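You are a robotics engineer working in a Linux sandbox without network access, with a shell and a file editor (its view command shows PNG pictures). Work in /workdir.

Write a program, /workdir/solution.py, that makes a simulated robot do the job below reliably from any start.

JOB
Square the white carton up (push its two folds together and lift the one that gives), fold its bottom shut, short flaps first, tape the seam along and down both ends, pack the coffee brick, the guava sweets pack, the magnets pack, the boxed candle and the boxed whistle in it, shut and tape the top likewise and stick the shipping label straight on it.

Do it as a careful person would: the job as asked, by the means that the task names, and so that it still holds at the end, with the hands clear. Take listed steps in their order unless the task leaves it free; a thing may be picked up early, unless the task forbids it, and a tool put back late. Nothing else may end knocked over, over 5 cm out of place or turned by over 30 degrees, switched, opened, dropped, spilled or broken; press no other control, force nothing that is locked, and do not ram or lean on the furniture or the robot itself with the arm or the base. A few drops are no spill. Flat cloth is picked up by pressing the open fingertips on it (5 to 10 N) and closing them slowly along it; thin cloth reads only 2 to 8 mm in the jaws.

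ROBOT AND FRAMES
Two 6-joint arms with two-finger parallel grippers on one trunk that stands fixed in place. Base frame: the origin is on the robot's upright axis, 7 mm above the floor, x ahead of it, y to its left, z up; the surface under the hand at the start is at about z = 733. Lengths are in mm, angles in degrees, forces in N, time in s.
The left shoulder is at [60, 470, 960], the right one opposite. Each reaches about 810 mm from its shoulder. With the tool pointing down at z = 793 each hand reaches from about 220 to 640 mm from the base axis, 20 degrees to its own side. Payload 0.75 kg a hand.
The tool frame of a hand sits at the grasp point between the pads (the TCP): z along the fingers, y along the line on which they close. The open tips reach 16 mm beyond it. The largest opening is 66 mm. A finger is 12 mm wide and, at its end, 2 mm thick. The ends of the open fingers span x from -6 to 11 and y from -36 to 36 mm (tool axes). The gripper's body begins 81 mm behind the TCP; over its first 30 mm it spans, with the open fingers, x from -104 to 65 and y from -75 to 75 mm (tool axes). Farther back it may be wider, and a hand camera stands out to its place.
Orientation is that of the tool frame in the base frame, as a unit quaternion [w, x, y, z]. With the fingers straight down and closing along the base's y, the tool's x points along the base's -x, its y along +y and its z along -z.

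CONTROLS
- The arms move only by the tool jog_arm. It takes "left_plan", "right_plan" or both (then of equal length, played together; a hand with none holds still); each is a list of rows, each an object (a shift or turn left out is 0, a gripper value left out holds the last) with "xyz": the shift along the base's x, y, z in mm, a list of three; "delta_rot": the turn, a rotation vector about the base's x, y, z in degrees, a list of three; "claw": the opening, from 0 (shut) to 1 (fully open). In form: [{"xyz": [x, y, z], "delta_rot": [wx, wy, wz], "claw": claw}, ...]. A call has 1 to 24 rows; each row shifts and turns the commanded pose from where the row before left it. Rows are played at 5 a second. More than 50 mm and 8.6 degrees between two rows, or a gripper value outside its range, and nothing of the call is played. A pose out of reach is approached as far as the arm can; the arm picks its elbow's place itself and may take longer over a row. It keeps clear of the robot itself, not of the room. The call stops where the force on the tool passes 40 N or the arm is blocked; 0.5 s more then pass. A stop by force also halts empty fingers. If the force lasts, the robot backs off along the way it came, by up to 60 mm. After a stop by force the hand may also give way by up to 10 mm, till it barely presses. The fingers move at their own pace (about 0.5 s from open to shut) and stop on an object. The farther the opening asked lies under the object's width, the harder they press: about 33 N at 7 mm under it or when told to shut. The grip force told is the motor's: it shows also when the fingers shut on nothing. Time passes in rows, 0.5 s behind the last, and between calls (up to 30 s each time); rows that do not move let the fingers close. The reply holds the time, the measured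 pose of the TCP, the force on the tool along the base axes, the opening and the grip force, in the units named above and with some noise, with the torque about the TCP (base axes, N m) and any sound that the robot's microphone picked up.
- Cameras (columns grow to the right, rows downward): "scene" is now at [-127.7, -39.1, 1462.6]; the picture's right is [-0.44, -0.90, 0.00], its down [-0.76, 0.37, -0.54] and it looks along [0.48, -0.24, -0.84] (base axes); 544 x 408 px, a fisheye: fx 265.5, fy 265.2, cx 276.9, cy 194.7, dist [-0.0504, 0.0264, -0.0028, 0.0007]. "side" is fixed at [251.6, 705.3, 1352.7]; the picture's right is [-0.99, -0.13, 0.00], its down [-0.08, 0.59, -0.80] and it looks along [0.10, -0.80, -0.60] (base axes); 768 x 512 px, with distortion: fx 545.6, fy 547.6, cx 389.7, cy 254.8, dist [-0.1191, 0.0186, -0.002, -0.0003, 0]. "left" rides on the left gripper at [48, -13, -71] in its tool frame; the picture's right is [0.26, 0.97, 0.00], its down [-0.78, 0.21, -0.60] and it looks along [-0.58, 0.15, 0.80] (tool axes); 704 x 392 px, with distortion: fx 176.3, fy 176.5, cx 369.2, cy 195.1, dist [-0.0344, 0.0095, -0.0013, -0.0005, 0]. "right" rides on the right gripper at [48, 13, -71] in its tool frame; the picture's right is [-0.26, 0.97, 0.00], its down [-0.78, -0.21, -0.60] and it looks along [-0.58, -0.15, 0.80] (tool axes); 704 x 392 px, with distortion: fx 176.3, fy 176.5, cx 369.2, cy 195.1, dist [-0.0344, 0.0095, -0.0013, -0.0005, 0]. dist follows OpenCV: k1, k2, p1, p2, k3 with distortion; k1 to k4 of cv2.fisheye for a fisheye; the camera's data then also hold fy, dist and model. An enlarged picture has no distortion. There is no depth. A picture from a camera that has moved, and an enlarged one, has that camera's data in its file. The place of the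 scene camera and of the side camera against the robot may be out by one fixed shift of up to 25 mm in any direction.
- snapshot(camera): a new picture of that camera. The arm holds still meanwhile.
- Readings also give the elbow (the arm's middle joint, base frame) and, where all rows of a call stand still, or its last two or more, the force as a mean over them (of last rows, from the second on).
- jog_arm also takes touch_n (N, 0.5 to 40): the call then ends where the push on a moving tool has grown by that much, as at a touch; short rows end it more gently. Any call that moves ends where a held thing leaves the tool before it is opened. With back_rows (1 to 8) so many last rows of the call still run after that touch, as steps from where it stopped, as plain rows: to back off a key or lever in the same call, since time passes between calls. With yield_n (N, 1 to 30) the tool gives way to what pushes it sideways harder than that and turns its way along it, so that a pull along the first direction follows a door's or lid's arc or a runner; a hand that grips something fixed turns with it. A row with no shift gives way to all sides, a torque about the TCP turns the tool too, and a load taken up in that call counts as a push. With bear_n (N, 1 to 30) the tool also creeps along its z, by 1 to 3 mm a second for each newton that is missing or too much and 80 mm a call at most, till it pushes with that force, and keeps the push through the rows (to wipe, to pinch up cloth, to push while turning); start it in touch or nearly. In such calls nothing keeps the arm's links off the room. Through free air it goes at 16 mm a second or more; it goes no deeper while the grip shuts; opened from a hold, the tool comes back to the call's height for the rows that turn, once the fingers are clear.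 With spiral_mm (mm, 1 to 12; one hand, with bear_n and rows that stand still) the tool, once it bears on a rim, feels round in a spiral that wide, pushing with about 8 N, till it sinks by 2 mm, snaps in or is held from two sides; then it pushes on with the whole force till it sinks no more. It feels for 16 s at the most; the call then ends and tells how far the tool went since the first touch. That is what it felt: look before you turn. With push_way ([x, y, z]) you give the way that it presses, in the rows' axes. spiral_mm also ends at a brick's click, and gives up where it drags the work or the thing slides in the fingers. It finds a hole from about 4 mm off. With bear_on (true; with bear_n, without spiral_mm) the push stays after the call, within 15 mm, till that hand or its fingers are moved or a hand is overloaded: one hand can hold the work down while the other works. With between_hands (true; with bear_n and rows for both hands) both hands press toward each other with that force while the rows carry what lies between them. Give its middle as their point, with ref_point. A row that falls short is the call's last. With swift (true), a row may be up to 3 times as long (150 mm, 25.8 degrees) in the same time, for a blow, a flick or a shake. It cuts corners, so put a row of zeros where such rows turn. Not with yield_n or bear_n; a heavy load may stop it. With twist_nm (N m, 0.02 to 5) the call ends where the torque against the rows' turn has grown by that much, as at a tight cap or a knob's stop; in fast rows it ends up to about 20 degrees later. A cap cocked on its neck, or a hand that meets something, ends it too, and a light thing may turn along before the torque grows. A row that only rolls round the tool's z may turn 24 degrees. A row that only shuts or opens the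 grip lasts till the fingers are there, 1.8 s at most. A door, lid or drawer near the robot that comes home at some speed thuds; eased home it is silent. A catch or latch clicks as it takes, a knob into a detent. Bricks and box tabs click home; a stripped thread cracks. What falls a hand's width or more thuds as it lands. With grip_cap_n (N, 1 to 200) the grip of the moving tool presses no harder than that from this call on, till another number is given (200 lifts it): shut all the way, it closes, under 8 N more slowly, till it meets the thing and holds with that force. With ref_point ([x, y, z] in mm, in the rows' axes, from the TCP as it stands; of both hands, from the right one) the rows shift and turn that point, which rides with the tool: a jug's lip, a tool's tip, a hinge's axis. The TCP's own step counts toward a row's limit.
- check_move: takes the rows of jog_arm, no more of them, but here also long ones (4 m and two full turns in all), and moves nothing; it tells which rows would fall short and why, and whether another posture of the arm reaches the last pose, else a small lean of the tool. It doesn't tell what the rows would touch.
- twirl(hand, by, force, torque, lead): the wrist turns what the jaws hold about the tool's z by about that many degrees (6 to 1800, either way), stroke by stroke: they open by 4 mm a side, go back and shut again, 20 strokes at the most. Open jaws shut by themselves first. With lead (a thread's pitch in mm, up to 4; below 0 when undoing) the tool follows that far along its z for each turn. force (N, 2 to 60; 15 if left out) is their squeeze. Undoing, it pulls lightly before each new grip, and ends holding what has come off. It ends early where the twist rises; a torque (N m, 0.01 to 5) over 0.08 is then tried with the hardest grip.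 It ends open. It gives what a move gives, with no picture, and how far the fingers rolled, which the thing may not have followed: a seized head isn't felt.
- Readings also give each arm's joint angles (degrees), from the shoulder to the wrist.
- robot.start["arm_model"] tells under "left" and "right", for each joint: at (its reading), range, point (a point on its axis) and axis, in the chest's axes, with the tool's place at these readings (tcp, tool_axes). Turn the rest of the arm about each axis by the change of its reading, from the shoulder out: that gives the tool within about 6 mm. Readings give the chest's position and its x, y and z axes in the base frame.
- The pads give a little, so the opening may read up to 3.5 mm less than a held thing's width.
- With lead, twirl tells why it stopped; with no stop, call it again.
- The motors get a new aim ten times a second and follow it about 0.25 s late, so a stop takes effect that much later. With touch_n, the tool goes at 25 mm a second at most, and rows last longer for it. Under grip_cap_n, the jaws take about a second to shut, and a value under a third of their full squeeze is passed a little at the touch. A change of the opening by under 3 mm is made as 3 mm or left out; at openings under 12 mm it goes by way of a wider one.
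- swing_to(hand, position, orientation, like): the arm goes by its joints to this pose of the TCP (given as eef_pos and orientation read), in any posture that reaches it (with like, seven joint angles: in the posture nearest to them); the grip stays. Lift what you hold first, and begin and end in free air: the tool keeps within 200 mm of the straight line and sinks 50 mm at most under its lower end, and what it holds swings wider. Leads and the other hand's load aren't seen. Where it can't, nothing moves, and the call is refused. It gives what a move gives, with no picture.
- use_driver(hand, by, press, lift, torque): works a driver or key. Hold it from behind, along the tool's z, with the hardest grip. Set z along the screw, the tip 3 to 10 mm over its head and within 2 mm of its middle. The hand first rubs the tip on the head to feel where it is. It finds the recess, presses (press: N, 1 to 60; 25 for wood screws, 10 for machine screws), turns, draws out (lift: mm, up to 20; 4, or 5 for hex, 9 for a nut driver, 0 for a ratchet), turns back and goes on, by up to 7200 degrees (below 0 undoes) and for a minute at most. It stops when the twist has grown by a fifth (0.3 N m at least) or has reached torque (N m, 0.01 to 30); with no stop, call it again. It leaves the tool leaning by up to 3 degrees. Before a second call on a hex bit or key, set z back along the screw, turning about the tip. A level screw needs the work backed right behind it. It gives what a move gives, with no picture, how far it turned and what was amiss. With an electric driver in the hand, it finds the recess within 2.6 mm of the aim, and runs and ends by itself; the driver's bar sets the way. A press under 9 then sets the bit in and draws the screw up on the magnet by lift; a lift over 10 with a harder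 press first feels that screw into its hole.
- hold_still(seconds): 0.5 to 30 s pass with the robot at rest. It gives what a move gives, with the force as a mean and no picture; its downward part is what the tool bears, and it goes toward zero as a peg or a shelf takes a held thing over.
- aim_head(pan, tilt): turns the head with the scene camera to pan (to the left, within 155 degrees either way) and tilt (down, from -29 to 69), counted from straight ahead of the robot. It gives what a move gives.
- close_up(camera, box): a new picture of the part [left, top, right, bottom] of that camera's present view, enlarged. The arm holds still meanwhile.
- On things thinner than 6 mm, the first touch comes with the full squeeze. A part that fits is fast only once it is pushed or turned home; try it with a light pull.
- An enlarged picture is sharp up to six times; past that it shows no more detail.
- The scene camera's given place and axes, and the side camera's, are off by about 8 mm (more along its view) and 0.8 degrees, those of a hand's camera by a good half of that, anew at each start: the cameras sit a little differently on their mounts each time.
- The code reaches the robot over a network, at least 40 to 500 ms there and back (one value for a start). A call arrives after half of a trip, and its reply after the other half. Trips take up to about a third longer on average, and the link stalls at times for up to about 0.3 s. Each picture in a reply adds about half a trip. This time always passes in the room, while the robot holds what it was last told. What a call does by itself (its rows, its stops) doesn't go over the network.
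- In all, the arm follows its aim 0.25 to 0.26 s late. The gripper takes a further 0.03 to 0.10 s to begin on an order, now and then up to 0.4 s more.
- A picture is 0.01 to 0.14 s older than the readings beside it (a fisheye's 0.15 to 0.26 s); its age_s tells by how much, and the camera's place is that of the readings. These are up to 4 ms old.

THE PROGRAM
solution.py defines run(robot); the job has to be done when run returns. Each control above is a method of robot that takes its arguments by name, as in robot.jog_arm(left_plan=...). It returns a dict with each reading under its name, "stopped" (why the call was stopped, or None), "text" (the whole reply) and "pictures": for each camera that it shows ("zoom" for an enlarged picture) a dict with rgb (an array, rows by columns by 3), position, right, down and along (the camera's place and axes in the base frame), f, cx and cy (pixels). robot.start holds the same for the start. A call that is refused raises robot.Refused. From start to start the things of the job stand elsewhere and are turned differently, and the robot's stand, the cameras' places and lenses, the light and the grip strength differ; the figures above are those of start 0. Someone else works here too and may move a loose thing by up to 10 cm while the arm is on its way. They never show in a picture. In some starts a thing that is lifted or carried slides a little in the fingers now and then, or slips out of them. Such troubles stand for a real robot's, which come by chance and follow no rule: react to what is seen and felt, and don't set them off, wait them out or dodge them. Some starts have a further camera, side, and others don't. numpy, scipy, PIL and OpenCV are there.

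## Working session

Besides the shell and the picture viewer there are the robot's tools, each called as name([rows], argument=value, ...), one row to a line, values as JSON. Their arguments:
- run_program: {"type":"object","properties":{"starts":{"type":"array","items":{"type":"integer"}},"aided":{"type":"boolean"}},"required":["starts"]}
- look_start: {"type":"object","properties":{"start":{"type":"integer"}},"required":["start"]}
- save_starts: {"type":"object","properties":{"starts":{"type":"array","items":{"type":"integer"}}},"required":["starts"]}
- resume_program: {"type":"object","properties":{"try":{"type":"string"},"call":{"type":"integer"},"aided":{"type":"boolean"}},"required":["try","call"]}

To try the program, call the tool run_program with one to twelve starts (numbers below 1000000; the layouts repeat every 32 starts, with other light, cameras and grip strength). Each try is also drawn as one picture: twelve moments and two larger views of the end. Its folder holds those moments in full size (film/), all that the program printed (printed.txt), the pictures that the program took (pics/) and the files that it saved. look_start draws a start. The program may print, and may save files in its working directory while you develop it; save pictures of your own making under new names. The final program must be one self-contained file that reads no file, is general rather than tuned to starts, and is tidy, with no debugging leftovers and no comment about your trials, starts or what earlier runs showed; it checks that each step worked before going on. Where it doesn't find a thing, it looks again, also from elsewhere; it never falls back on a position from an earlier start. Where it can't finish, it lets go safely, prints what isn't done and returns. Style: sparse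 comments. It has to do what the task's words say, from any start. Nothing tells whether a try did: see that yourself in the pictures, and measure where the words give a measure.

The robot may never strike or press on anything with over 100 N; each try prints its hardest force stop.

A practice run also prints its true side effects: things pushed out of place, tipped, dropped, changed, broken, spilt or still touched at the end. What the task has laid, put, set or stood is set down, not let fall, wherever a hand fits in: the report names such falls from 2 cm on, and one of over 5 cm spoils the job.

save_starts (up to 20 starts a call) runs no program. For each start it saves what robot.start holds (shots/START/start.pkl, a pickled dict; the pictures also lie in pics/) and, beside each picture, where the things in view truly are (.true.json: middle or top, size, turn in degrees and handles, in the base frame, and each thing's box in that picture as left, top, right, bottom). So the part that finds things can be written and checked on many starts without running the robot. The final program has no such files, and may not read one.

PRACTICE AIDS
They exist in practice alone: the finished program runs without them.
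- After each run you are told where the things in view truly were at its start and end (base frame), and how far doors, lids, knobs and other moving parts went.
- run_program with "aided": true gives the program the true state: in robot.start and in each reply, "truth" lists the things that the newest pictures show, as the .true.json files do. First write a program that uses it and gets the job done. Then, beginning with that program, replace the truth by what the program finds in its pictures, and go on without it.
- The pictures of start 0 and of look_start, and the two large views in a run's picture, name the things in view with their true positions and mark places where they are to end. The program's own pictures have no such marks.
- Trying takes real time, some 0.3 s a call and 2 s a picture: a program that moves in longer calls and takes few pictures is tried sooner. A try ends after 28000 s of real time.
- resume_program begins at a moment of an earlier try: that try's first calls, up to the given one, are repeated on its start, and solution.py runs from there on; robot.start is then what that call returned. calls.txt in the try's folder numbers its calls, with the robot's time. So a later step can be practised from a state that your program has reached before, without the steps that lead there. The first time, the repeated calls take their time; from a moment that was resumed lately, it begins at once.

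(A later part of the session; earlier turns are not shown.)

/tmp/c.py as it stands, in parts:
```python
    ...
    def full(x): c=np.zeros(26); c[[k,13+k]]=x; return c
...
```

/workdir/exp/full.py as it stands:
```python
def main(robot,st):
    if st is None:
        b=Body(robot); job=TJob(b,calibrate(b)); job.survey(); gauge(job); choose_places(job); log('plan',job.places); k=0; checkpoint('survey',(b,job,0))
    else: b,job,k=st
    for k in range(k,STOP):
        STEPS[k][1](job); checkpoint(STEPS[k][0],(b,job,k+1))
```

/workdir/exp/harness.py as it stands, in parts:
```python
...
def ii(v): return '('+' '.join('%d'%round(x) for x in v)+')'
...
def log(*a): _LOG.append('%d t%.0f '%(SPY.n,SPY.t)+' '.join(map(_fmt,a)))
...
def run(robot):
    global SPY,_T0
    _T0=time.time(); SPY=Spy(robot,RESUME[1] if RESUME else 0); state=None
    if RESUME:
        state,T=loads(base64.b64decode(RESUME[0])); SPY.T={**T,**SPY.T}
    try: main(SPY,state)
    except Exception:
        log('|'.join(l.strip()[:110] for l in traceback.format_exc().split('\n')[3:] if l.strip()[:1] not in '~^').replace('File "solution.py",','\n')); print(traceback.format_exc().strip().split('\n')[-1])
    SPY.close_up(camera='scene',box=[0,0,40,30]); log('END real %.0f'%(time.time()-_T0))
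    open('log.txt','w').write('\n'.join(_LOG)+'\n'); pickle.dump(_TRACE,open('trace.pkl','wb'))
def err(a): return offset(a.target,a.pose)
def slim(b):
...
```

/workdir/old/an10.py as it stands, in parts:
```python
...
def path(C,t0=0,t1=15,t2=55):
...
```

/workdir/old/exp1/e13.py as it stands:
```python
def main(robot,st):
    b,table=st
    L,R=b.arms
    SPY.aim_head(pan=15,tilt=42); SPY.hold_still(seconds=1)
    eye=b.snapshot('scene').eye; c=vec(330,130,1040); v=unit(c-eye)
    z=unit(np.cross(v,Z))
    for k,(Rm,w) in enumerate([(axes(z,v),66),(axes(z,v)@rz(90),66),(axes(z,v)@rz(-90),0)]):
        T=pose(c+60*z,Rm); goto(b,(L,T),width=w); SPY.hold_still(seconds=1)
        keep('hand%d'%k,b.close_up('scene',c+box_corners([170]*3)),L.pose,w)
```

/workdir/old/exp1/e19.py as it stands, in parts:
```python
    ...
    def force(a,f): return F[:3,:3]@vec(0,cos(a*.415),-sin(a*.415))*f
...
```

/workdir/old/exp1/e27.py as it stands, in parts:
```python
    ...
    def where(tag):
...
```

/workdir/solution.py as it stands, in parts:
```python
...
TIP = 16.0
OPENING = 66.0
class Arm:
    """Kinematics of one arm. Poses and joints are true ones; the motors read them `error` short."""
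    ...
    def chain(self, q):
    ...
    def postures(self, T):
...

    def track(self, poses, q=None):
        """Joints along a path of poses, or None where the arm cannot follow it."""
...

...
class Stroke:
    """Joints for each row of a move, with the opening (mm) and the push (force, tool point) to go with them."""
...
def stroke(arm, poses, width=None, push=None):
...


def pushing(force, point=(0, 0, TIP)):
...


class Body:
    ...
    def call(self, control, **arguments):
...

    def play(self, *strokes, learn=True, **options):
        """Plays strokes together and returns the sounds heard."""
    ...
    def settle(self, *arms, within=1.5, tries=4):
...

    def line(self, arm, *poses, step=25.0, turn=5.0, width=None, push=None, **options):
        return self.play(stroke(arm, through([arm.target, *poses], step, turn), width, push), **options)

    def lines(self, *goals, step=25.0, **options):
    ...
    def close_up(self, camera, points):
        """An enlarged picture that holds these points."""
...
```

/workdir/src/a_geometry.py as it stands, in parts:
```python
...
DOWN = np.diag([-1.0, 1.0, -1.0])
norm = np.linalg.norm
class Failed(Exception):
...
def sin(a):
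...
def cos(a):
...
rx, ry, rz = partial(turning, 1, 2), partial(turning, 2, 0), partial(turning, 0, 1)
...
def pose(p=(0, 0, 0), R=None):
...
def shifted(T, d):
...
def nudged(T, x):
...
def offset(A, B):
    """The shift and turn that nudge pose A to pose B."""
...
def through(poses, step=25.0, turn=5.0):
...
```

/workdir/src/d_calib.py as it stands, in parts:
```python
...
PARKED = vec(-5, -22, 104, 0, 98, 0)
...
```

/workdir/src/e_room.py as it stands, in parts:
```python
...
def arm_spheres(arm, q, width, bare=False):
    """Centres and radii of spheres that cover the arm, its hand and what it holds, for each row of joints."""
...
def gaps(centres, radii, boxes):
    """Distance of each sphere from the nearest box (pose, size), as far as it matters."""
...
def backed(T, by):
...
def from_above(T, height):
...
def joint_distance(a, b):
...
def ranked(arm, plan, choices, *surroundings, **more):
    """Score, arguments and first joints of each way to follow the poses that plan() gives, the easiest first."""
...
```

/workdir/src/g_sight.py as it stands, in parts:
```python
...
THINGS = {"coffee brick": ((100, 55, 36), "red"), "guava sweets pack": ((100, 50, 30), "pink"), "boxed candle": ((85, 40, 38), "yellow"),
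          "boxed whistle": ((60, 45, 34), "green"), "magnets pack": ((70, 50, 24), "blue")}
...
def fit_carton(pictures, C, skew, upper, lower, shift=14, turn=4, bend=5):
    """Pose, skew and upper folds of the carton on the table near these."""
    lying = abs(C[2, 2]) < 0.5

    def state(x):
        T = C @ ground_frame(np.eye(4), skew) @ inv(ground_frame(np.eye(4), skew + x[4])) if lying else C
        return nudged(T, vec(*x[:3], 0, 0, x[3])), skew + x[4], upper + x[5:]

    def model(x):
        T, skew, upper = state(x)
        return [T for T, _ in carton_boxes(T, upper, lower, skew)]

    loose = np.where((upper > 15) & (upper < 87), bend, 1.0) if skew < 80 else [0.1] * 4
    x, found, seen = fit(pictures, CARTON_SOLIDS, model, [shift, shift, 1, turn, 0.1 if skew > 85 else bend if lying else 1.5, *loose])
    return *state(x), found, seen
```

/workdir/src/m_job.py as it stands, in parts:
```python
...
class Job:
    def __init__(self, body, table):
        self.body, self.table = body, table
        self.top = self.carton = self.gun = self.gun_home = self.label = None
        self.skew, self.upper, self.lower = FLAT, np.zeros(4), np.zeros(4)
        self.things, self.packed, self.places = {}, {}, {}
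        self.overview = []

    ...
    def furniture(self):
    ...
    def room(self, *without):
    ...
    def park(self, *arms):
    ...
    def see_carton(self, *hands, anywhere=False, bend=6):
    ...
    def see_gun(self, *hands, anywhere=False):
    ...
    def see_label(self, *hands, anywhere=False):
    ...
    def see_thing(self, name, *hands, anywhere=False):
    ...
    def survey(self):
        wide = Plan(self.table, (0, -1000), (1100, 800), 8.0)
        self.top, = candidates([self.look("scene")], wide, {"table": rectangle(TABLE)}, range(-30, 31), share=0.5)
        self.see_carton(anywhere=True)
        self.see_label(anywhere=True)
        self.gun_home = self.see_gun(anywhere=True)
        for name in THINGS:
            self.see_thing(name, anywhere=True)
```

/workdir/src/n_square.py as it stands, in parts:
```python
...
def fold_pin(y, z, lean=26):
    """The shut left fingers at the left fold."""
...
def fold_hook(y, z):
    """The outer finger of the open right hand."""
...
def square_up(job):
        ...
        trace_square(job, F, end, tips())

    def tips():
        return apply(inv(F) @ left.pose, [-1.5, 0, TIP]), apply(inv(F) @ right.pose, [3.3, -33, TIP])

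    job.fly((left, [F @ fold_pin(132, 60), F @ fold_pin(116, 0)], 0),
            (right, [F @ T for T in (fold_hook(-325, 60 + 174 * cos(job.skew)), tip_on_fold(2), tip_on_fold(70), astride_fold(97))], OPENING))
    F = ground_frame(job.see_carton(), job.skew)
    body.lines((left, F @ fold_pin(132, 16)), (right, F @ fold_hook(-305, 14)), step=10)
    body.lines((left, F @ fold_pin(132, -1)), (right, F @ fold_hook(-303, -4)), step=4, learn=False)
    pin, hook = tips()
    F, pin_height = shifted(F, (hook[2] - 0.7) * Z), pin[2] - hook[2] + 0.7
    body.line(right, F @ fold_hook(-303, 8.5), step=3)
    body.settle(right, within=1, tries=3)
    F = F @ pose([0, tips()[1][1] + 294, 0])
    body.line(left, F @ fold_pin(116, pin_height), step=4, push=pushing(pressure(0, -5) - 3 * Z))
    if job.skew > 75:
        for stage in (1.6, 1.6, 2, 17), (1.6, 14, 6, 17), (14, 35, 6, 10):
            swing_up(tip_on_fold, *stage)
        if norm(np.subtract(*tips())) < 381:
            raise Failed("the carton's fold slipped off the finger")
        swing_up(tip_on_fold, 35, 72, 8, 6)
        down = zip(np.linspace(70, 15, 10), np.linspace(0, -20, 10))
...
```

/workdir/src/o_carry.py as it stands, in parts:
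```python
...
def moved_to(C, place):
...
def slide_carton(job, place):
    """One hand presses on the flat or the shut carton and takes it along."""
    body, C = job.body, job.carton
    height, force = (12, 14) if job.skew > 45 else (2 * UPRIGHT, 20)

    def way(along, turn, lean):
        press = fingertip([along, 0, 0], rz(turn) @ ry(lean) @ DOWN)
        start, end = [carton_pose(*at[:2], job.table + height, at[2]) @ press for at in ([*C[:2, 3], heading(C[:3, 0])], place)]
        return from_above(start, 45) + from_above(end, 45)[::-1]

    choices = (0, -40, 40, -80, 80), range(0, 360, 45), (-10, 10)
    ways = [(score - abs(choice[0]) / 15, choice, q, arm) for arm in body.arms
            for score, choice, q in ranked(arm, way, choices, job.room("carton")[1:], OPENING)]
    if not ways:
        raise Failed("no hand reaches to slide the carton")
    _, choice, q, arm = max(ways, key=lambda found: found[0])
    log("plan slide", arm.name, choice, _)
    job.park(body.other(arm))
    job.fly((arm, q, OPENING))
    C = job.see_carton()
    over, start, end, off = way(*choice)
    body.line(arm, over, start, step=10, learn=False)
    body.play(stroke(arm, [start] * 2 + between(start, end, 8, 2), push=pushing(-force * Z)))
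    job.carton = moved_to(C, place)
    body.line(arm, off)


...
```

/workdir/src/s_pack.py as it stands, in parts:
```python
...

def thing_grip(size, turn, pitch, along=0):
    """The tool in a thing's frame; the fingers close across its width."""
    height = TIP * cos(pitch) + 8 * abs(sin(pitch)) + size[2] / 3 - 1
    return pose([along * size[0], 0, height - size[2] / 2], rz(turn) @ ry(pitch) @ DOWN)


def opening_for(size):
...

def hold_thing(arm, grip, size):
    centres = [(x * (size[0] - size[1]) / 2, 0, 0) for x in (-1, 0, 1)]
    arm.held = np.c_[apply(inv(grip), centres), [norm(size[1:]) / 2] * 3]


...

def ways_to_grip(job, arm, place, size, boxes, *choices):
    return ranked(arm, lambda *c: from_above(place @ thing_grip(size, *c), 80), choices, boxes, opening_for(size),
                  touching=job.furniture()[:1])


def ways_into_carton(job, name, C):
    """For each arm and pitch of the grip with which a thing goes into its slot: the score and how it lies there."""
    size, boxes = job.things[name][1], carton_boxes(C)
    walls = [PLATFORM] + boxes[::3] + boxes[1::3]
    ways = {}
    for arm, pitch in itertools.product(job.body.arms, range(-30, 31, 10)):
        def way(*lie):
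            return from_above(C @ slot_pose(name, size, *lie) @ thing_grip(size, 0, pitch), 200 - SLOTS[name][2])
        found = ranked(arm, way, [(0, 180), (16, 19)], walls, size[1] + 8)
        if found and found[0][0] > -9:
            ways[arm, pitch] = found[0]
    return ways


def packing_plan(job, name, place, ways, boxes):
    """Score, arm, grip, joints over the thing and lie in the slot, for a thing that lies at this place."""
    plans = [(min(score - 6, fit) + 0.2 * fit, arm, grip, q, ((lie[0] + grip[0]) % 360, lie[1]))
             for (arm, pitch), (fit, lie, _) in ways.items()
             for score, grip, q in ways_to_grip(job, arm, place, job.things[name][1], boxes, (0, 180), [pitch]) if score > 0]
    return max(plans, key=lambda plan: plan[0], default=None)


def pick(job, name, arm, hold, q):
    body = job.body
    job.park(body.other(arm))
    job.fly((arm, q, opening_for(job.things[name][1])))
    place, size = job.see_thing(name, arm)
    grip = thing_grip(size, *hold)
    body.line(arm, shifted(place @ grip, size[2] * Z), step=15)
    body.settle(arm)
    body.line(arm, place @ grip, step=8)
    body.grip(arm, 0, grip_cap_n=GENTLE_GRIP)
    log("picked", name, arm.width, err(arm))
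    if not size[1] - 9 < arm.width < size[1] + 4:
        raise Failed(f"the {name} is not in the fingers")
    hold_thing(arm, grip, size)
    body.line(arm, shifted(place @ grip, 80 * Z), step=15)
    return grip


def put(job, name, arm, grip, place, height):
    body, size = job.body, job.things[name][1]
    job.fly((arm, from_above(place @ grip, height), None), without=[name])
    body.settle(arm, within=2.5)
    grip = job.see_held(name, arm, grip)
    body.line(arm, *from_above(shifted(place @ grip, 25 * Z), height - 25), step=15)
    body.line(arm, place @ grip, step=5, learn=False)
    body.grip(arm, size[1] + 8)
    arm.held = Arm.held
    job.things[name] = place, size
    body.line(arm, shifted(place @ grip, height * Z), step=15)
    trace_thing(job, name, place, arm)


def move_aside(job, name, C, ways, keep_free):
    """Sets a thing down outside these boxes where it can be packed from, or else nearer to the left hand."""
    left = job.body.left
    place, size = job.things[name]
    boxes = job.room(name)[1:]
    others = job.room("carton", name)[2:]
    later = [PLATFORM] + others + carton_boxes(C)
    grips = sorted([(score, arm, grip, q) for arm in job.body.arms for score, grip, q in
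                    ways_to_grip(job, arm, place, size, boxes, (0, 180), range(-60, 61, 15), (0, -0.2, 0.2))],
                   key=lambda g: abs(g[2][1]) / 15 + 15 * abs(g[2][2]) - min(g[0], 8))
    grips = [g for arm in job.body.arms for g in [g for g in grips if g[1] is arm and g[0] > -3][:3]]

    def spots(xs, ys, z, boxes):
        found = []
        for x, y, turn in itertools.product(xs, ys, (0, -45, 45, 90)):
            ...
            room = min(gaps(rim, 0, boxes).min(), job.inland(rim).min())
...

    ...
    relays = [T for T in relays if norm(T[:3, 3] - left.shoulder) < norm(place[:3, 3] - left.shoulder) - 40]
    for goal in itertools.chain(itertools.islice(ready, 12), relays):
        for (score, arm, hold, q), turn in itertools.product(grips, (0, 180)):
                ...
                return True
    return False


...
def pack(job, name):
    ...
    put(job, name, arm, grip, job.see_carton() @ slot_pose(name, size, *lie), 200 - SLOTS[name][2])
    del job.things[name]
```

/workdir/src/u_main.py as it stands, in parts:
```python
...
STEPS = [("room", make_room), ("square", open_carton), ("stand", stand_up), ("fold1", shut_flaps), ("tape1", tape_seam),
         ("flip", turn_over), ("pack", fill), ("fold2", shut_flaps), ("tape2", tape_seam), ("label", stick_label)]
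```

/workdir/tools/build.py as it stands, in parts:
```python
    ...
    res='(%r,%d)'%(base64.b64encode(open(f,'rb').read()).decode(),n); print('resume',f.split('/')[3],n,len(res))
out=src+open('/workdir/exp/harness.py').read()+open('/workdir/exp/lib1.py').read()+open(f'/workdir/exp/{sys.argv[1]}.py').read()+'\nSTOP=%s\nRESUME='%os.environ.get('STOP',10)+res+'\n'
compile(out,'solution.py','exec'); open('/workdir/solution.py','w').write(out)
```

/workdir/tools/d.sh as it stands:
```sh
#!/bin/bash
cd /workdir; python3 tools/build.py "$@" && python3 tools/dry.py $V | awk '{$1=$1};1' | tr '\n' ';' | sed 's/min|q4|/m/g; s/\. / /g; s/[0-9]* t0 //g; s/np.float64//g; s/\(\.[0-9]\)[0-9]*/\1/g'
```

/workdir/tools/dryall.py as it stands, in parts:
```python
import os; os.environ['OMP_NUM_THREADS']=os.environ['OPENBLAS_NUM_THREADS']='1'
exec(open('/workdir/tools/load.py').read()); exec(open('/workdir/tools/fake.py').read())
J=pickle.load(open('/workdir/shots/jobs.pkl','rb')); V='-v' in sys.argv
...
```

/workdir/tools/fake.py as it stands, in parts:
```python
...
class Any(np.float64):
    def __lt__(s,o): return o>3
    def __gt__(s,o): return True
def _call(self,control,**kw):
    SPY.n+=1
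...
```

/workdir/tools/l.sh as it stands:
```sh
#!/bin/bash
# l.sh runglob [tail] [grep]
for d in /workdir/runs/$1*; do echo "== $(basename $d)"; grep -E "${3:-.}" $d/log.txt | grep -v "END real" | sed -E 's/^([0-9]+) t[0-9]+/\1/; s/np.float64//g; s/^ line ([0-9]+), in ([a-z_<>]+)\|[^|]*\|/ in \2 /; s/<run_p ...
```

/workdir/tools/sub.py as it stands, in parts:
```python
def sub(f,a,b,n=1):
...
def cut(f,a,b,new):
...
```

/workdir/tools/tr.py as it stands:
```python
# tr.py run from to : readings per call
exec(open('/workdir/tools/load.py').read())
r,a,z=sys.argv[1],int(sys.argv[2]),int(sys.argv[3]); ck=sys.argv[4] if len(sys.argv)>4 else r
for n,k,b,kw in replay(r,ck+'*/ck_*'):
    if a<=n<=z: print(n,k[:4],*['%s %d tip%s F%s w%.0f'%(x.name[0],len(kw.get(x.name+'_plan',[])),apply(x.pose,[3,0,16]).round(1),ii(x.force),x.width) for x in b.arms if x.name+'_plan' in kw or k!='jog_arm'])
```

```bash
cd /workdir && python3 tools/tr.py 085_start0 120 131; python3 tools/tr.py 085_start4 46 68;python3 tools/tr.py 085_start3 46 53; grep -h calib runs/085*/log.txt | cut -c1-60; grep -h "plan {" runs/085*/log.txt
```

```text
120 swin l 0 tip[469.2 338.3 879.3] F(0 0 -5) w58 r 0 tip[ 294.3 -488.7 1089.7] F(4 -1 1) w66
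121 jog_ l 16 tip[ 296.9  491.1 1087.5] F(0 -1 -3) w66
122 jog_ r 19 tip[ 306.9 -123.2  793.5] F(0 1 3) w66
124 jog_ r 7 tip[ 306.7 -125.4  748.2] F(0 -1 4) w66
125 jog_ r 11 tip[ 357.7 -119.9  749.1] F(-13 -5 20) w65
126 jog_ r 4 tip[ 366.9 -120.9  792.8] F(-1 -1 -4) w66
128 jog_ l 22 tip[411.1  97.1 792.7] F(-3 3 3) w15 r 22 tip[ 308.1 -321.5  814. ] F(5 2 -2) w66
130 jog_ l 7 tip[410.7  94.7 745.4] F(-5 4 3) w0 r 7 tip[ 313.5 -302.2  759. ] F(-3 -1 3) w66
131 jog_ l 6 tip[411.6  93.6 736.9] F(-3 3 7) w0 r 6 tip[ 314.  -301.5  748.3] F(-3 -3 11) w66
46 jog_ l 22 tip[420.5  32.4 808.7] F(-6 7 2) w66
48 jog_ l 7 tip[418.7  32.8 764.2] F(-1 0 8) w66
49 jog_ l 7 tip[417.9  30.6 764.2] F(3 8 17) w65
50 jog_ l 4 tip[401.3  21.9 797.9] F(1 0 -4) w66
52 jog_ l 3 tip[412.1  29.7 803.4] F(7 -8 -2) w66
54 jog_ l 7 tip[414.3  28.5 767.5] F(0 -1 3) w66
55 jog_ l 6 tip[412.1  28.7 763.5] F(2 5 13) w65
56 jog_ l 4 tip[404.9  18.1 806.3] F(1 -2 -3) w66
58 jog_ l 3 tip[410.1  29.  805. ] F(6 -6 -2) w66
60 jog_ l 7 tip[412.6  28.5 767.7] F(1 -1 4) w66
61 jog_ l 6 tip[411.4  28.3 763.9] F(1 8 15) w65
62 jog_ l 4 tip[403.7  20.4 805.5] F(1 -1 -4) w66
64 jog_ l 20 tip[408.6 248.7 806.9] F(6 -2 -4) w0 r 20 tip[ 405.2 -181.2  823. ] F(1 0 2) w66
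66 jog_ l 7 tip[411.  249.4 761.7] F(1 0 3) w0 r 7 tip[ 404.9 -162.6  771.7] F(-6 -4 2) w66
67 jog_ l 6 tip[409.  250.6 751.5] F(-17 15 28) w0 r 6 tip[ 405.3 -160.7  763. ] F(-12 -14 22) w66
68 jog_ r 7 tip[ 405.4 -159.5  763.4] F(-1 0 0) w66
46 jog_ l 24 tip[556.5 141.1 884.8] F(-8 6 -1) w66
47 jog_ l 5 tip[548.6  80.3 838.3] F(-9 9 0) w66
50 jog_ l 5 tip[548.   80.1 783.2] F(2 -2 3) w66
51 jog_ l 5 tip[545.4  81.9 756.3] F(-3 2 2) w66
52 jog_ l 3 tip[545.6  82.2 755.3] F(-6 5 1) w49
53 jog_ l 7 tip[547.1  80.8 827.3] F(5 -4 1) w12
31 t65 calib 736.78 [250, 239, 238, 379, 378, 283, 233, 145,
32 t66 calib 749.03 [280, 263, 213, 195, 258, 241, 221, 123,
31 t66 calib 748.85 [227, 258, 170, 148, 237, 257, 142, 162,
43 t65 plan {'squaring': (366, -120, 78), 'work': (365, -140, 108.0), 'packing': (335, 15.0, 97)}
44 t66 plan {'squaring': (393, 0, 74), 'work': (315, -140, 108.0), 'packing': (345, 21.0, 97)}
43 t66 plan {'squaring': (404, 20, 86), 'work': (335, -110, 112.28571428571429), 'packing': (345, 21.0, 97)}
```

```bash
cd /workdir && cat > /tmp/p.py <<'EOF'
import sys; sys.path.insert(0,'/workdir/tools')
from sub import *
sub('src/b_arm.py','''    def line(self, arm, *poses''','''    def touch_down(self, *arms):
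        """Lowers hands that are just over something until they rest on it."""
        free = {a: a.force[2] for a in arms}
        for _ in range(8):
            moving = [a for a in arms if a.force[2] < free[a] + 7 and (a.pose - a.target)[2, 3] < 3.5]
            if not moving:
                break
            self.lines(*[(a, shifted(a.target, -2 * Z)) for a in moving], learn=False)

    def line(self, arm, *poses''')
cut('src/n_square.py','    body.lines((left, F @ fold_pin(132, 16))','    F = F @ pose([0, tips()','''    body.lines((left, F @ fold_pin(134, 20)), (right, F @ fold_hook(-303, 18)), step=12)
    body.lines((left, F @ fold_pin(134, 7)), (right, F @ fold_hook(-303, 5)), step=4)
    body.touch_down(left, right)
    pin, hook = tips()
    F, pin_height = shifted(F, (hook[2] - 0.7) * Z), pin[2] - hook[2] + 0.7
    body.lines((left, F @ fold_pin(134, pin_height)), (right, F @ fold_hook(-303, 8.5)), step=3, learn=False)
    body.settle(right, within=1)
''')
sub('src/g_sight.py','[shift, shift, 1, turn,','[shift, shift, 0.01, turn,')
cut('src/o_carry.py','    body.play(stroke(arm, [start] * 2 + between','    job.carton = moved_to(C, place)','''    body.line(arm, start, start, push=pushing(-force * Z))
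    goal = nudged(arm.pose, offset(start, end))
    for _ in range(4):
        short = offset(arm.pose, goal) * [1, 1, 0, 0, 0, 1]
        if norm(short) < 4 or arm.track([nudged(arm.target, short)]) is None:
            break
        body.line(arm, nudged(arm.target, short), step=8, turn=2, push=pushing(-force * Z))
''')
cut('src/s_pack.py','def thing_grip','def hold_thing','''def thing_grip(size, turn, pitch, along=0, askew=0, lean=0):
    """The tool in a thing's frame. Fingers that come askew or leaning turn the thing as they close."""
    height = TIP * cos(pitch) + 8 * abs(sin(pitch)) + size[2] / 3 - 1 + abs(lean) / 5
    return pose([along * size[0], 0, height - size[2] / 2], rz(turn + askew) @ rx(lean) @ ry(pitch) @ DOWN)


''')
cut('src/s_pack.py','def ways_to_grip','def ways_into_carton','''def ways_to_grip(job, arm, place, size, boxes, *choices):
    return ranked(arm, lambda *c: from_above(place @ thing_grip(size, *c), 70), choices, boxes, OPENING, touching=job.furniture()[:1])


def ways_to_lift(job, name):
    """Lists of (arm, grip, joints over the thing), from plain grips to those for a thing at the end of the reach."""
    place, size = job.things[name]
    turns = range(0, 360, 90 if size[0] < OPENING - 5 else 180)

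    def fits(arm, hold):
        q = arm.postures(place @ thing_grip(size, *hold))[0]
        return not any(hold[3:]) or gaps(*arm_spheres(arm, q, OPENING), [(place, size)]).min() > 0

    def cost(score, hold):
        return np.abs(hold[1:]) @ [1 / 15, 15, 1 / 6, 1 / 4] - min(score, 8)

    for choices in (((0, 180), range(-60, 61, 15), (0, -0.2, 0.2), [0], [0]),
                    (turns, range(-60, 61, 15), (0, -0.2, 0.2), (0, -12, 12, -24, 24), (0, -8, 8, -15, 15))):
        ways = []
        for arm in job.body.arms:
            found = ways_to_grip(job, arm, place, size, job.room(name)[1:], *choices)
            found = sorted((w for w in found if w[0] > -3 and fits(arm, w[1])), key=lambda w: cost(*w[:2]))
            ways += [(arm, hold, q) for _, hold, q in found[:4]]
        yield ways


''')
sub('src/s_pack.py','opening_for(job.things[name][1])','OPENING')
sub('src/s_pack.py','''    if not size[1] - 9 < arm.width < size[1] + 4:
        raise Failed(f"the {name} is not in the fingers")
    hold_thing(arm, grip, size)
    body.line(arm, shifted(place @ grip, 80 * Z), step=15)
''','''    if not -9 < arm.width - size[0 if hold[0] % 180 else 1] < 4:
        raise Failed(f"the {name} is not in the fingers")
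    grip = thing_grip(size, *hold[:3])
    hold_thing(arm, grip, size)
    body.line(arm, shifted(arm.target, 70 * Z), step=15)
''')
sub('src/s_pack.py','body.grip(arm, size[1] + 8)','body.grip(arm, arm.width + 9)')
cut('src/s_pack.py','    grips = sorted([(score','\n    def spots','')
cut('src/s_pack.py','    for goal in itertools.chain(','    return False','''    goals = [goal @ pose(R=rz(turn)) for goal in [*itertools.islice(ready, 12), *relays] for turn in (0, 180)]
    for ways in ways_to_lift(job, name):
        for T, (arm, hold, q) in itertools.product(goals, ways):
            if any(way[0] > 0 for way in ways_to_grip(job, arm, T, size, boxes, *[[c] for c in hold[:3]])):
                log("plan aside", name[:9], arm.name, hold, ii(place[:2, 3]), ii(T[:2, 3]))
                put(job, name, arm, pick(job, name, arm, hold, q), T, 70)
                job.see_thing(name, arm)
                return True
''')
sub('tools/fake.py',"    def __gt__(s,o): return True","    def __gt__(s,o): return True\n    def __sub__(s,o): return s")
sub('exp/harness.py',"SPY.close_up(camera='scene',box=[0,0,40,30]); log(","log(")
EOF
python3 /tmp/p.py; time python3 tools/dryall.py
```

```text
0: 441c room+4
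1: 293c room+3 FAIL fold2: Failed('the left arm does not reach') shut_flaps:10>bring:141>drag_open_carton:101
2: 457c room+5 tape1-22 tape2-22
3: 416c room+2 stand-3
4: 388c stand-3
5: 263c room+1 FAIL fold2: Failed('the left arm does not reach') shut_flaps:11>fold_flaps:43>crease_short_flaps:34
6: 459c room+5 stand-8
7: 440c room+4
8: 462c room+6
9: 443c room+5
10: 441c room+4
11: 461c room+5
12: 194c room+2 room 17s tape1-36 FAIL pack: Failed('no hand can take the coffee brick to the carton') fill:23>pack:172 ['coffee brick', 'boxed candle']
13: 428c room+3 tape1-6 tape2-5
14: 433c room+4
15: 432c room+3
16: 449c room+5
17: 401c room+2 FAIL label: Failed('the left arm does not reach') stick_label:75
18: 430c room+3
19: 381c stand-7
20: 399c room+1
21: 409c room+1
22: 416c room+3
23: 188c room+1 stand-5 FAIL pack: Failed('no hand can take the guava sweets pack to the carton') fill:23>pack:172 ['guava sweets pack']
24: 447c room+5
25: 419c room+2
26: 399c room+1
27: 424c room+3
28: 238c room+3 room 15s FAIL pack: Failed('no hand can take the boxed candle to the carton') fill:23>pack:172 ['boxed candle', 'boxed whistle']
29: 389c
30: 444c room+4 stand-4
31: 420c room+3
real	3m19.581s
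user	5m47.691s
sys	0m1.126s
```

```bash
cd /workdir && cat >> src/u_main.py <<'EOF'


def let_go(job):
    """Frees the hands that hold nothing aloft, and backs them off."""
    body = job.body
    body.call("hold_still", seconds=1)
    for arm in body.arms:
        if arm.width < 6 or arm.opening > 0:
            arm.held, arm.load = Arm.held, None
        if not len(arm.held) and joint_distance(arm.aim, PARKED) > 10:
            body.play(Stroke(arm, [arm.q] * 3, min(arm.width + 12, OPENING)), learn=False)
            ways = [through([arm.target, T], 12) for T in (backed(arm.target, 60), shifted(arm.target, 60 * Z), arm.target)]
            body.play(stroke(arm, next(way for way in ways if arm.track(way) is not None or way is ways[-1])))


def recover(job):
    let_go(job)
    if job.carried and len(job.carried[1].held):
        put(job, *job.carried, job.things[job.carried[0]][0], 70)
    job.carried = None
    job.park()
    job.look_round()


def attempt(job, step, tries=5):
    for k in range(tries):
        try:
            if k:
                recover(job)
            return step(job)
        except (Failed, job.body.robot.Refused) as trouble:
            log("TROUBLE", trouble, where(trouble))
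            if k == tries - 1:
                raise
EOF
cat > /tmp/p.py <<'EOF'
import sys; sys.path.insert(0,'/workdir/tools')
from sub import *
cut('src/m_job.py','        self.see_carton(anywhere=True)\n        self.see_label',None,'''        self.look_round()
        self.gun_home = self.gun

    def look_round(self):
        self.see_carton(anywhere=True)
        self.see_label(anywhere=True)
        if not any(arm.load for arm in self.body.arms):
            self.see_gun(anywhere=True)
        for name in THINGS:
            if name not in self.packed:
                self.see_thing(name, anywhere=True)
''')
sub('src/m_job.py','self.gun_home = self.label = None','self.gun_home = self.label = self.carried = None')
sub('src/s_pack.py','    del job.things[name]','    job.packed[name] = job.things.pop(name)')
sub('src/s_pack.py','    hold_thing(arm, grip, size)\n    body.line','    hold_thing(arm, grip, size)\n    job.carried = name, arm, grip\n    body.line')
sub('src/s_pack.py','    arm.held = Arm.held\n','    arm.held, job.carried = Arm.held, None\n')
sub('exp/harness.py',"    log('END real","    SPY.aim_head(pan=150,tilt=-25); log('END real")
sub('exp/harness.py',"def err(a):","def where(e): return '>'.join(x.name+':'+str(x.lineno) for x in traceback.extract_tb(e.__traceback__)[1:] if x.name not in('check','play','<genexpr>','f','seek'))\ndef err(a):")
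cut('exp/harness.py',"    except Exception:\n","    SPY.aim_head","    except Exception as e: log('GAVE UP',repr(e)[:150],where(e)); print(repr(e)[:80])\n")
sub('exp/full.py',"STEPS[k][1](job);","attempt(job,STEPS[k][1],TRIES);")
sub('tools/build.py',"'\\nSTOP=%s\\nRESUME='%os.environ.get('STOP',10)","'\\nTRIES=%s\\nSTOP=%s\\nRESUME='%(os.environ.get('TRIES',3),os.environ.get('STOP',10))")
EOF
python3 /tmp/p.py; python3 tools/build.py full
```

```text
(no output)
```

run_program(starts=[4,3,29,20], aided=true)

```text
start 4: the program ran to its end; ended at 438 s after 203 calls; force stops 0; side effects: order gun is still touched; picture: runs/086_start4/film.png
truly, at the start (base frame, mm): white carton middle [412.0, 122.0, 751.0], turned -87.0 degrees; coffee brick middle [292.0, 342.0, 767.0], turned -87.0 degrees; white carton inside top [368.0, 120.0, 837.0], turned -87.0 degrees; guava sweets pack middle [397.0, 394.0, 764.0], turned 153.0 degrees; magnets pack middle [502.0, 347.0, 761.0], turned 97.0 degrees; boxed candle middle [602.0, 362.0, 768.0], turned 78.0 degrees; boxed whistle middle [617.0, 106.0, 766.0], turned 170.0 degrees; shipping label middle [637.0, -93.0, 824.0], turned -87.0 degrees; white carton left wall middle [411.0, 157.0, 757.0], turned to 2.0 degrees (shut 90.0, open 0.0); white carton left top flap middle [501.0, 161.0, 757.0], turned to 0.0 degrees (shut 90.0, open 0.0); white carton left bottom flap middle [321.0, 153.0, 757.0], turned to 0.0 degrees (shut 90.0, open 0.0); white carton front top flap middle [506.0, 126.0, 751.0], turned to 0.0 degrees (shut 90.0, open 0.0); white carton front bottom flap middle [319.0, 118.0, 751.0], turned to 0.0 degrees (shut 90.0, open 0.0); red tape gun middle [471.0, -307.0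, 778.0], turned 13.0 degrees; leaflet middle [807.0, 215.0, 881.0], turned -87.0 degrees
truly, at the end (base frame, mm): coffee brick middle [292.0, 342.0, 767.0], turned -87.0 degrees; white carton inside top [328.0, -76.0, 930.0], turned -65.0 degrees; guava sweets pack middle [397.0, 394.0, 764.0], turned 153.0 degrees; magnets pack middle [502.0, 347.0, 761.0], turned 97.0 degrees; boxed candle middle [602.0, 362.0, 768.0], turned 78.0 degrees; boxed whistle middle [617.0, 106.0, 766.0], turned 170.0 degrees; shipping label middle [637.0, -93.0, 824.0], turned -87.0 degrees; red tape gun middle [449.0, -344.0, 1092.0], turned 85.0 degrees; white carton right bottom flap middle [364.0, -150.0, 933.0], turned to 88.9 degrees (shut 90.0, open 0.0); white carton right wall middle [380.0, -190.0, 885.0], turned to 87.7 degrees (shut 90.0, open 0.0); white carton back bottom flap middle [379.0, -60.0, 963.0], turned to 51.5 degrees (shut 90.0, open 0.0); white carton front bottom flap middle [280.0, -98.0, 963.0], turned to 51.0 degrees (shut 90.0, open 0.0); white carton right top flap middle [380.0, -190.0, 795.0], turned to -0.0 degrees (shut 90.0, open 0.0); white carton back wall middle [410.0, -46.0, 885.0], turned to 92.3 degrees (shut 90.0, open 0.0); white carton left bottom flap middle [295.0, -8.0, 933.0], turned to 88.9 degrees (shut 90.0, open 0.0)
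truly, parts that move: white carton left wall turns from 90 (shut) to 0 (open) degrees: 2 at the start, 2 to 95.8 on the way, 87.7 at the end; white carton left top flap turns from 90 (shut) to 0 (open) degrees: 0 at the start, 0 to 1.1 on the way, 1.1 at the end; white carton left bottom flap turns from 90 (shut) to 0 (open) degrees: 0 at the start, 0 to 94.3 on the way, 88.9 at the end; white carton front top flap turns from 90 (shut) to 0 (open) degrees: 0 at the start, 0 to 1.1 on the way, 1.1 at the end; white carton front bottom flap turns from 90 (shut) to 0 (open) degrees: 0 at the start, -2.7 to 90.3 on the way, 51 at the end; white carton right wall turns from 90 (shut) to 0 (open) degrees: 2 at the start, 2 to 95.8 on the way, 87.7 at the end; white carton right bottom flap turns from 90 (shut) to 0 (open) degrees: -0 at the start, -0 to 125.6 on the way, 88.9 at the end; white carton back wall turns from 90 (shut) to 0 (open) degrees: 178 at the start, 84.2 to 178 on the way, 92.3 at the end
Failed('the carton is not to be seen')

start 3: the program ran to its end; ended at 185 s after 118 calls; force stops 0; side effects: none; picture: runs/086_start3/film.png
truly, at the start (base frame, mm): white carton middle [364.0, 42.0, 751.0], turned -63.0 degrees; coffee brick middle [315.0, 312.0, 768.0], turned -90.0 degrees; white carton inside top [324.0, 22.0, 838.0], turned -63.0 degrees; guava sweets pack middle [433.0, 300.0, 765.0], turned 37.0 degrees; magnets pack middle [547.0, 84.0, 762.0], turned -13.0 degrees; boxed candle middle [627.0, 319.0, 769.0], turned -36.0 degrees; boxed whistle middle [657.0, 166.0, 767.0], turned 179.0 degrees; shipping label middle [671.0, -209.0, 825.0], turned -81.0 degrees; white carton back bottom flap middle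 [356.0, -152.0, 761.0], turned to 0.0 degrees (shut 90.0, open 0.0); white carton front bottom flap middle [280.0, 0.0, 751.0], turned to 0.0 degrees (shut 90.0, open 0.0); white carton left bottom flap middle [268.0, 33.0, 758.0], turned to 0.0 degrees (shut 90.0, open 0.0); white carton right bottom flap middle [376.0, -182.0, 754.0], turned to -0.0 degrees (shut 90.0, open 0.0); white carton back wall middle [440.0, -110.0, 761.0], turned to 178.0 degrees (shut 90.0, open 0.0); white carton left top flap middle [428.0, 114.0, 758.0], turned to 0.0 degrees (shut 90.0, open 0.0); white carton left wall middle [348.0, 73.0, 758.0], turned to 2.0 degrees (shut 90.0, open 0.0); white carton right wall middle [456.0, -141.0, 754.0], turned to 2.0 degrees (shut 90.0, open 0.0)
truly, at the end (base frame, mm): white carton middle [364.0, 42.0, 751.0], turned -63.0 degrees; coffee brick middle [315.0, 312.0, 768.0], turned -90.0 degrees; white carton inside top [324.0, 22.0, 838.0], turned -63.0 degrees; guava sweets pack middle [433.0, 300.0, 765.0], turned 37.0 degrees; magnets pack middle [333.0, 440.0, 762.0], turned 174.0 degrees; boxed candle middle [627.0, 319.0, 769.0], turned -36.0 degrees; boxed whistle middle [657.0, 166.0, 767.0], turned 179.0 degrees; shipping label middle [671.0, -209.0, 825.0], turned -81.0 degrees; white carton left wall middle [348.0, 73.0, 758.0], turned to 2.0 degrees (shut 90.0, open 0.0); white carton front top flap middle [448.0, 84.0, 751.0], turned to 0.0 degrees (shut 90.0, open 0.0); white carton front bottom flap middle [280.0, 0.0, 751.0], turned to 0.0 degrees (shut 90.0, open 0.0); white carton left top flap middle [429.0, 113.0, 758.0], turned to 0.0 degrees (shut 90.0, open 0.0); white carton back wall middle [440.0, -110.0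, 761.0], turned to 178.0 degrees (shut 90.0, open 0.0); white carton left bottom flap middle [268.0, 33.0, 758.0], turned to 0.0 degrees (shut 90.0, open 0.0); white carton back top flap middle [524.0, -68.0, 761.0], turned to 0.0 degrees (shut 90.0, open 0.0); white carton back bottom flap middle [356.0, -152.0, 761.0], turned to 0.0 degrees (shut 90.0, open 0.0)
truly, parts that move: white carton back bottom flap turns from 90 (shut) to 0 (open) degrees: 0 at the start, 0 to 0 on the way, 0 at the end; white carton front bottom flap turns from 90 (shut) to 0 (open) degrees: 0 at the start, 0 to 0 on the way, 0 at the end; white carton left bottom flap turns from 90 (shut) to 0 (open) degrees: 0 at the start, 0 to 0 on the way, 0 at the end; white carton right bottom flap turns from 90 (shut) to 0 (open) degrees: -0 at the start, -0 to -0 on the way, -0 at the end; white carton back wall turns from 90 (shut) to 0 (open) degrees: 178 at the start, 178 to 178 on the way, 178 at the end; white carton left top flap turns from 90 (shut) to 0 (open) degrees: 0 at the start, 0 to 0 on the way, 0 at the end; white carton left wall turns from 90 (shut) to 0 (open) degrees: 2 at the start, 2 to 2 on the way, 2 at the end; white carton right wall turns from 90 (shut) to 0 (open) degrees: 2 at the start, 2 to 2 on the way, 2 at the end
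Failed('the carton is not to be seen')

start 29: the program ran to its end; ended at 204 s after 126 calls; force stops 0; side effects: none; picture: runs/086_start29/film.png
truly, at the start (base frame, mm): white carton middle [438.0, 77.0, 751.0], turned -111.0 degrees; coffee brick middle [246.0, 283.0, 767.0], turned -76.0 degrees; white carton inside top [397.0, 93.0, 838.0], turned -111.0 degrees; guava sweets pack middle [327.0, 433.0, 764.0], turned 104.0 degrees; magnets pack middle [354.0, 306.0, 761.0], turned 115.0 degrees; boxed candle middle [458.0, 441.0, 768.0], turned -100.0 degrees; boxed whistle middle [653.0, 172.0, 766.0], turned -25.0 degrees; shipping label middle [633.0, -91.0, 824.0], turned -85.0 degrees; white carton back wall middle [376.0, -82.0, 761.0], turned to 178.0 degrees (shut 90.0, open 0.0); white carton back bottom flap middle [289.0, -47.0, 761.0], turned to 0.0 degrees (shut 90.0, open 0.0); white carton right bottom flap middle [280.0, -82.0, 754.0], turned to -0.0 degrees (shut 90.0, open 0.0); white carton front bottom flap middle [351.0, 111.0, 751.0], turned to 0.0 degrees (shut 90.0, open 0.0); white carton back top flap middle [464.0, -116.0, 761.0], turned to 0.0 degrees (shut 90.0, open 0.0); white carton left bottom flap middle [367.0, 142.0, 758.0], turned to 0.0 degrees (shut 90.0, open 0.0); white carton left wall middle [451.0, 109.0, 758.0], turned to 2.0 degrees (shut 90.0, open 0.0); white carton front top flap middle [526.0, 42.0, 751.0], turned to 0.0 degrees (shut 90.0, open 0.0)
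truly, at the end (base frame, mm): white carton middle [463.0, 129.0, 751.0], turned -112.0 degrees; coffee brick middle [246.0, 283.0, 767.0], turned -76.0 degrees; white carton inside top [422.0, 146.0, 838.0], turned -112.0 degrees; guava sweets pack middle [327.0, 433.0, 764.0], turned 104.0 degrees; magnets pack middle [352.0, 313.0, 761.0], turned 120.0 degrees; boxed candle middle [458.0, 441.0, 768.0], turned -100.0 degrees; boxed whistle middle [668.0, 184.0, 766.0], turned -48.0 degrees; shipping label middle [633.0, -91.0, 824.0], turned -85.0 degrees; white carton left bottom flap middle [396.0, 203.0, 791.0], turned to 0.5 degrees (shut 90.0, open 0.0); red tape gun middle [518.0, -336.0, 778.0], turned 38.0 degrees
truly, parts that move: white carton back wall turns from 90 (shut) to 0 (open) degrees: 178 at the start, 95.2 to 178 on the way, 154.7 at the end; white carton back bottom flap turns from 90 (shut) to 0 (open) degrees: 0 at the start, 0 to 0 on the way, 0 at the end; white carton right bottom flap turns from 90 (shut) to 0 (open) degrees: -0 at the start, -0 to -0 on the way, -0 at the end; white carton front bottom flap turns from 90 (shut) to 0 (open) degrees: 0 at the start, 0 to 0 on the way, 0 at the end; white carton back top flap turns from 90 (shut) to 0 (open) degrees: 0 at the start, 0 to 0 on the way, 0 at the end; white carton left bottom flap turns from 90 (shut) to 0 (open) degrees: 0 at the start, 0 to 0.5 on the way, 0.5 at the end; white carton left wall turns from 90 (shut) to 0 (open) degrees: 2 at the start, 2 to 84.8 on the way, 25.4 at the end; white carton front top flap turns from 90 (shut) to 0 (open) degrees: 0 at the start, 0 to 0 on the way, 0 at the end
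Failed('the carton is not to be seen')

start 20: the program ran to its end; ended at 87 s after 56 calls; force stops 0; side effects: none; picture: runs/086_start20/film.png
truly, at the start (base frame, mm): white carton middle [378.0, 31.0, 738.0], turned -87.0 degrees; coffee brick middle [221.0, 313.0, 754.0], turned -93.0 degrees; white carton inside top [333.0, 28.0, 824.0], turned -87.0 degrees; guava sweets pack middle [391.0, 402.0, 751.0], turned 105.0 degrees; magnets pack middle [347.0, 297.0, 748.0], turned -7.0 degrees; boxed candle middle [566.0, 318.0, 755.0], turned -45.0 degrees; boxed whistle middle [580.0, 218.0, 753.0], turned -71.0 degrees; shipping label middle [600.0, -158.0, 811.0], turned -68.0 degrees; white carton left bottom flap middle [286.0, 61.0, 745.0], turned to 0.0 degrees (shut 90.0, open 0.0); white carton front bottom flap middle [284.0, 26.0, 738.0], turned to 0.0 degrees (shut 90.0, open 0.0); white carton left wall middle [376.0, 66.0, 745.0], turned to 2.0 degrees (shut 90.0, open 0.0); white carton back bottom flap middle [293.0, -144.0, 748.0], turned to 0.0 degrees (shut 90.0, open 0.0); white carton back wall middle [387.0, -139.0, 748.0], turned to 178.0 degrees (shut 90.0, open 0.0); white carton left top flap middle [466.0, 71.0, 745.0], turned to 0.0 degrees (shut 90.0, open 0.0); white carton front top flap middle [472.0, 36.0, 738.0], turned to 0.0 degrees (shut 90.0, open 0.0); white carton back top flap middle [481.0, -134.0, 748.0], turned to 0.0 degrees (shut 90.0, open 0.0)
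truly, at the end (base frame, mm): white carton middle [378.0, 31.0, 738.0], turned -87.0 degrees; coffee brick middle [221.0, 313.0, 754.0], turned -93.0 degrees; white carton inside top [333.0, 28.0, 824.0], turned -87.0 degrees; guava sweets pack middle [391.0, 402.0, 751.0], turned 105.0 degrees; magnets pack middle [347.0, 297.0, 748.0], turned -7.0 degrees; boxed candle middle [566.0, 318.0, 755.0], turned -45.0 degrees; boxed whistle middle [580.0, 218.0, 753.0], turned -71.0 degrees; shipping label middle [600.0, -158.0, 811.0], turned -68.0 degrees; red tape gun middle [495.0, -353.0, 765.0], turned -6.0 degrees
truly, parts that move: white carton left bottom flap turns from 90 (shut) to 0 (open) degrees: 0 at the start, 0 to 0 on the way, 0 at the end; white carton front bottom flap turns from 90 (shut) to 0 (open) degrees: 0 at the start, 0 to 0 on the way, 0 at the end; white carton left wall turns from 90 (shut) to 0 (open) degrees: 2 at the start, 2 to 2 on the way, 2 at the end; white carton back bottom flap turns from 90 (shut) to 0 (open) degrees: 0 at the start, 0 to 0 on the way, 0 at the end; white carton back wall turns from 90 (shut) to 0 (open) degrees: 178 at the start, 178 to 178 on the way, 178 at the end; white carton left top flap turns from 90 (shut) to 0 (open) degrees: 0 at the start, 0 to 0 on the way, 0 at the end; white carton front top flap turns from 90 (shut) to 0 (open) degrees: 0 at the start, 0 to 0 on the way, 0 at the end; white carton back top flap turns from 90 (shut) to 0 (open) degrees: 0 at the start, 0 to 0 on the way, 0 at the end
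Failed('the boxed candle is not to be seen')
```

```bash
cd /workdir && sed -i 's/    SPY.aim_head(pan=150,tilt=-25); log/    log/' exp/harness.py; W=200 tools/l.sh 086_start4 45 | grep -v see_thing; tools/l.sh 086_start20 9
```

```text
== 086_start4
43 plan {'squaring': (404, 20, 86), 'work': (325, -110, 112.28571428571429), 'packing': (345, 21.0, 97)}
44 CHECKPOINT survey real 91
44 plan left []
45 CHECKPOINT room real 93
45 plan slide left (0, 225, -10) 13.75
47 see_carton 87/101 at (418 33 92) err (0 -4 1 0) skew 88 (0 0 0 0) W2 B[0? 0? 0 0] T[0? 0 0 0]
53 see_carton 86/100 at (403 20 88) err (0 -4 1 0) skew 88 (0 0 0 0) W2 B[0? 0 0 0] T[0? 0? 0 0]
55 see_carton 104/112 at (403 20 88) err (0 -3 0 0) skew 88 (0 0 0 0) W2 B[0 0 0? 0?] T[0 0 0? 0?]
66 sq 1.60 W2 tips [114.9 3.6] [-294.8 8.4] d 410 F (3 18 0) (-2 -20 -3)
67 sq 14 W15 tips [115. 3.6] [-290.2 45.4] d 407 F (3 17 -2) (-2 -21 -2)
68 sq 35 W38 tips [115.4 3.5] [-260.8 107.2] d 390 F (2 6 5) (0 -10 1)
69 sq 72 W76 tips [116.7 4.8] [-171.4 168.2] d 331 F (1 2 7) (-6 -9 0)
73 sq 45 W45 tips [121. 4.6] [-235.8 103.7] d 370 F (0 4 0) (-1 -5 -2)
74 sq 68 W68 tips [120.2 4.8] [-184.3 141.2] d 334 F (1 2 8) (-6 -9 1)
75 sq 84 W83 tips [121. 4.7] [-144.7 153.1] d 304 F (3 3 12) (-6 -13 7)
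77 sq 97 W96 tips [184.7 109.7] [-106. 153.3] d 294 F (-1 -1 -5) (-5 -9 8)
78 sq 91 W90 tips [184.7 109.8] [-122.9 153.8] d 311 F (0 -1 -4) (7 7 8)
79 see_carton 109/125 at (408 96 88) err (-2 -3 3 0) skew 0 (1 1 1 0) W90 B[0 0 0? 0] T[0 0 0? 0?]
79 easiest left (55, 5, 60, 15) 9.15 (5 36 156 116 90 109) 
85 lock W89 B[81 0 0 0] T[0? 0 0? 0?] (11 0 -3 -4) e (-1 -1 0) (3 -4 -2) F (-5 2 0) (6 4 6) 0.00 66.10
88 see_carton 127/135 at (419 96 83) err (-1 -2 1 0) skew 5 (39 0 3 -2) W84 B[40 0 0? 0] T[0? 0 0? 0]
89 CHECKPOINT square real 199
89 easiest left (60,) 6.92 (1 46 108 -95 -85 -4) 
89 easiest right (105,) 8.82 (32 43 111 121 67 -143) 
98 see_carton 150/154 at (418 96 82) err (-2 -2 1 0) skew 5 (40 0 3 -3) W84 B[40 0 -2 0?] T[0 0 0? 0?]
106 see_carton 148/227 at (326 -112 115) err (0 -1 1 1) skew 7 (39 -2 2 -1) W84 B[40 0 -2? 0?] T[0 0 0? 0?]
107 CHECKPOINT stand real 240
108 see_carton 150/224 at (326 -111 115) err (0 -1 1 1) skew 7 (39 -3 2 0) W84 B[40 0 -2? 0?] T[0 0 0? 0?]
115 right W87 B[40 126 0 0] T[0? 0? 1? 1] (-2 7 -1 0) e (2 0 -1) (1 1 3) F (-1 5 3) (1 2 6) 2.30 65.70
117 left W88 B[94 99 0 0] T[0? 0? 1? 1] (-2 7 -1 0) e (2 0 -1) (3 1 10) F (0 4 1) (2 -1 12) 2.30 66.10
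120 near W88 B[89 88 67 -1] T[0 0? 1? 1?] (-3 7 -1 -1) e (-1 -1 3) (0 -1 -1) F (0 -2 5) (0 1 -3) 2.70 66.10
126 far W88 B[89 89 69 69] T[0? 0 1? 1?] (-1 7 -1 0) e (2 0 1) (0 1 2) F (1 0 4) (2 1 5) 2.30 2.70
137 shut W88 B[90 90 89 90] T[0 0? 1? 2?] (1 8 0 -1) e (-4 -1 4) (0 1 -1) F (1 -5 18) (-6 0 1) 65.40 14.40
139 CHECKPOINT fold1 real 341
140 see_gun 96/106 ?
140 easiest right (12,) 11.73 (10 7 95 -159 -80 -7) 
156 see_held_gun 109/129 roller err (1 -5 4) slid (0 7 -4 3 -7 -2) 20.50
164 see_held_gun 104/128 roller err (0 1 3) slid (-3 4 1 -1 3 0) 21.70
180 see_carton 89/155! FAILED
180 TROUBLE the carton is not to be seen tape_seam:2081>lay_tape:1755>see_carton:1211
194 see_carton 101/174! 99/174! 125/228! FAILED
194 TROUBLE the carton is not to be seen recover:2113>look_round:1287>see_carton:1211
202 see_carton 99/174! 96/174! 124/210! FAILED
202 TROUBLE the carton is not to be seen recover:2113>look_round:1287>see_carton:1211
202 GAVE UP Failed('the carton is not to be seen') main:2301>attempt:2120>recover:2113>look_round:1287>see_carton:1211
== 086_start20
32 calib 734.17 [285, 205, 243, 176, 293, 379, 165, 122, 132, 129, 345, 292] [0.4 0.3 0.3 0.4 0.3 0.4 0.4 0.4 0.5 0.6 0.4 0.4 0.9 0.7] [ 5.3 12.9 -3.1 -0.9 0.2 -0.4] [ 0.
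37 see_carton 101/115 at (384 -60 93) err (2 -5 -2 0) skew 88 (0 0 0 0) W2? B[0? 0? 0? 0?] T[0? 0? 0? 0?]
38 see_label 68/68 (0 -4 -1; -0.4)
39 see_gun 144/159 (-0 -2 -2; -0.2)
40 see_thing 17/21 coffee br (-21 -21 -2; 89.6) (55 36)
41 see_thing 51/51 guava swe (4 -1 -2; -0.1) (50 30)
55 see_thing 0/48! 0/48! 0/48! 0/76! 0/66! 0/98! FAILED
55 GAVE UP Failed('the boxed candle is not to be seen') main:2298>survey:1283>look_round:1293>see_thing:1243
```

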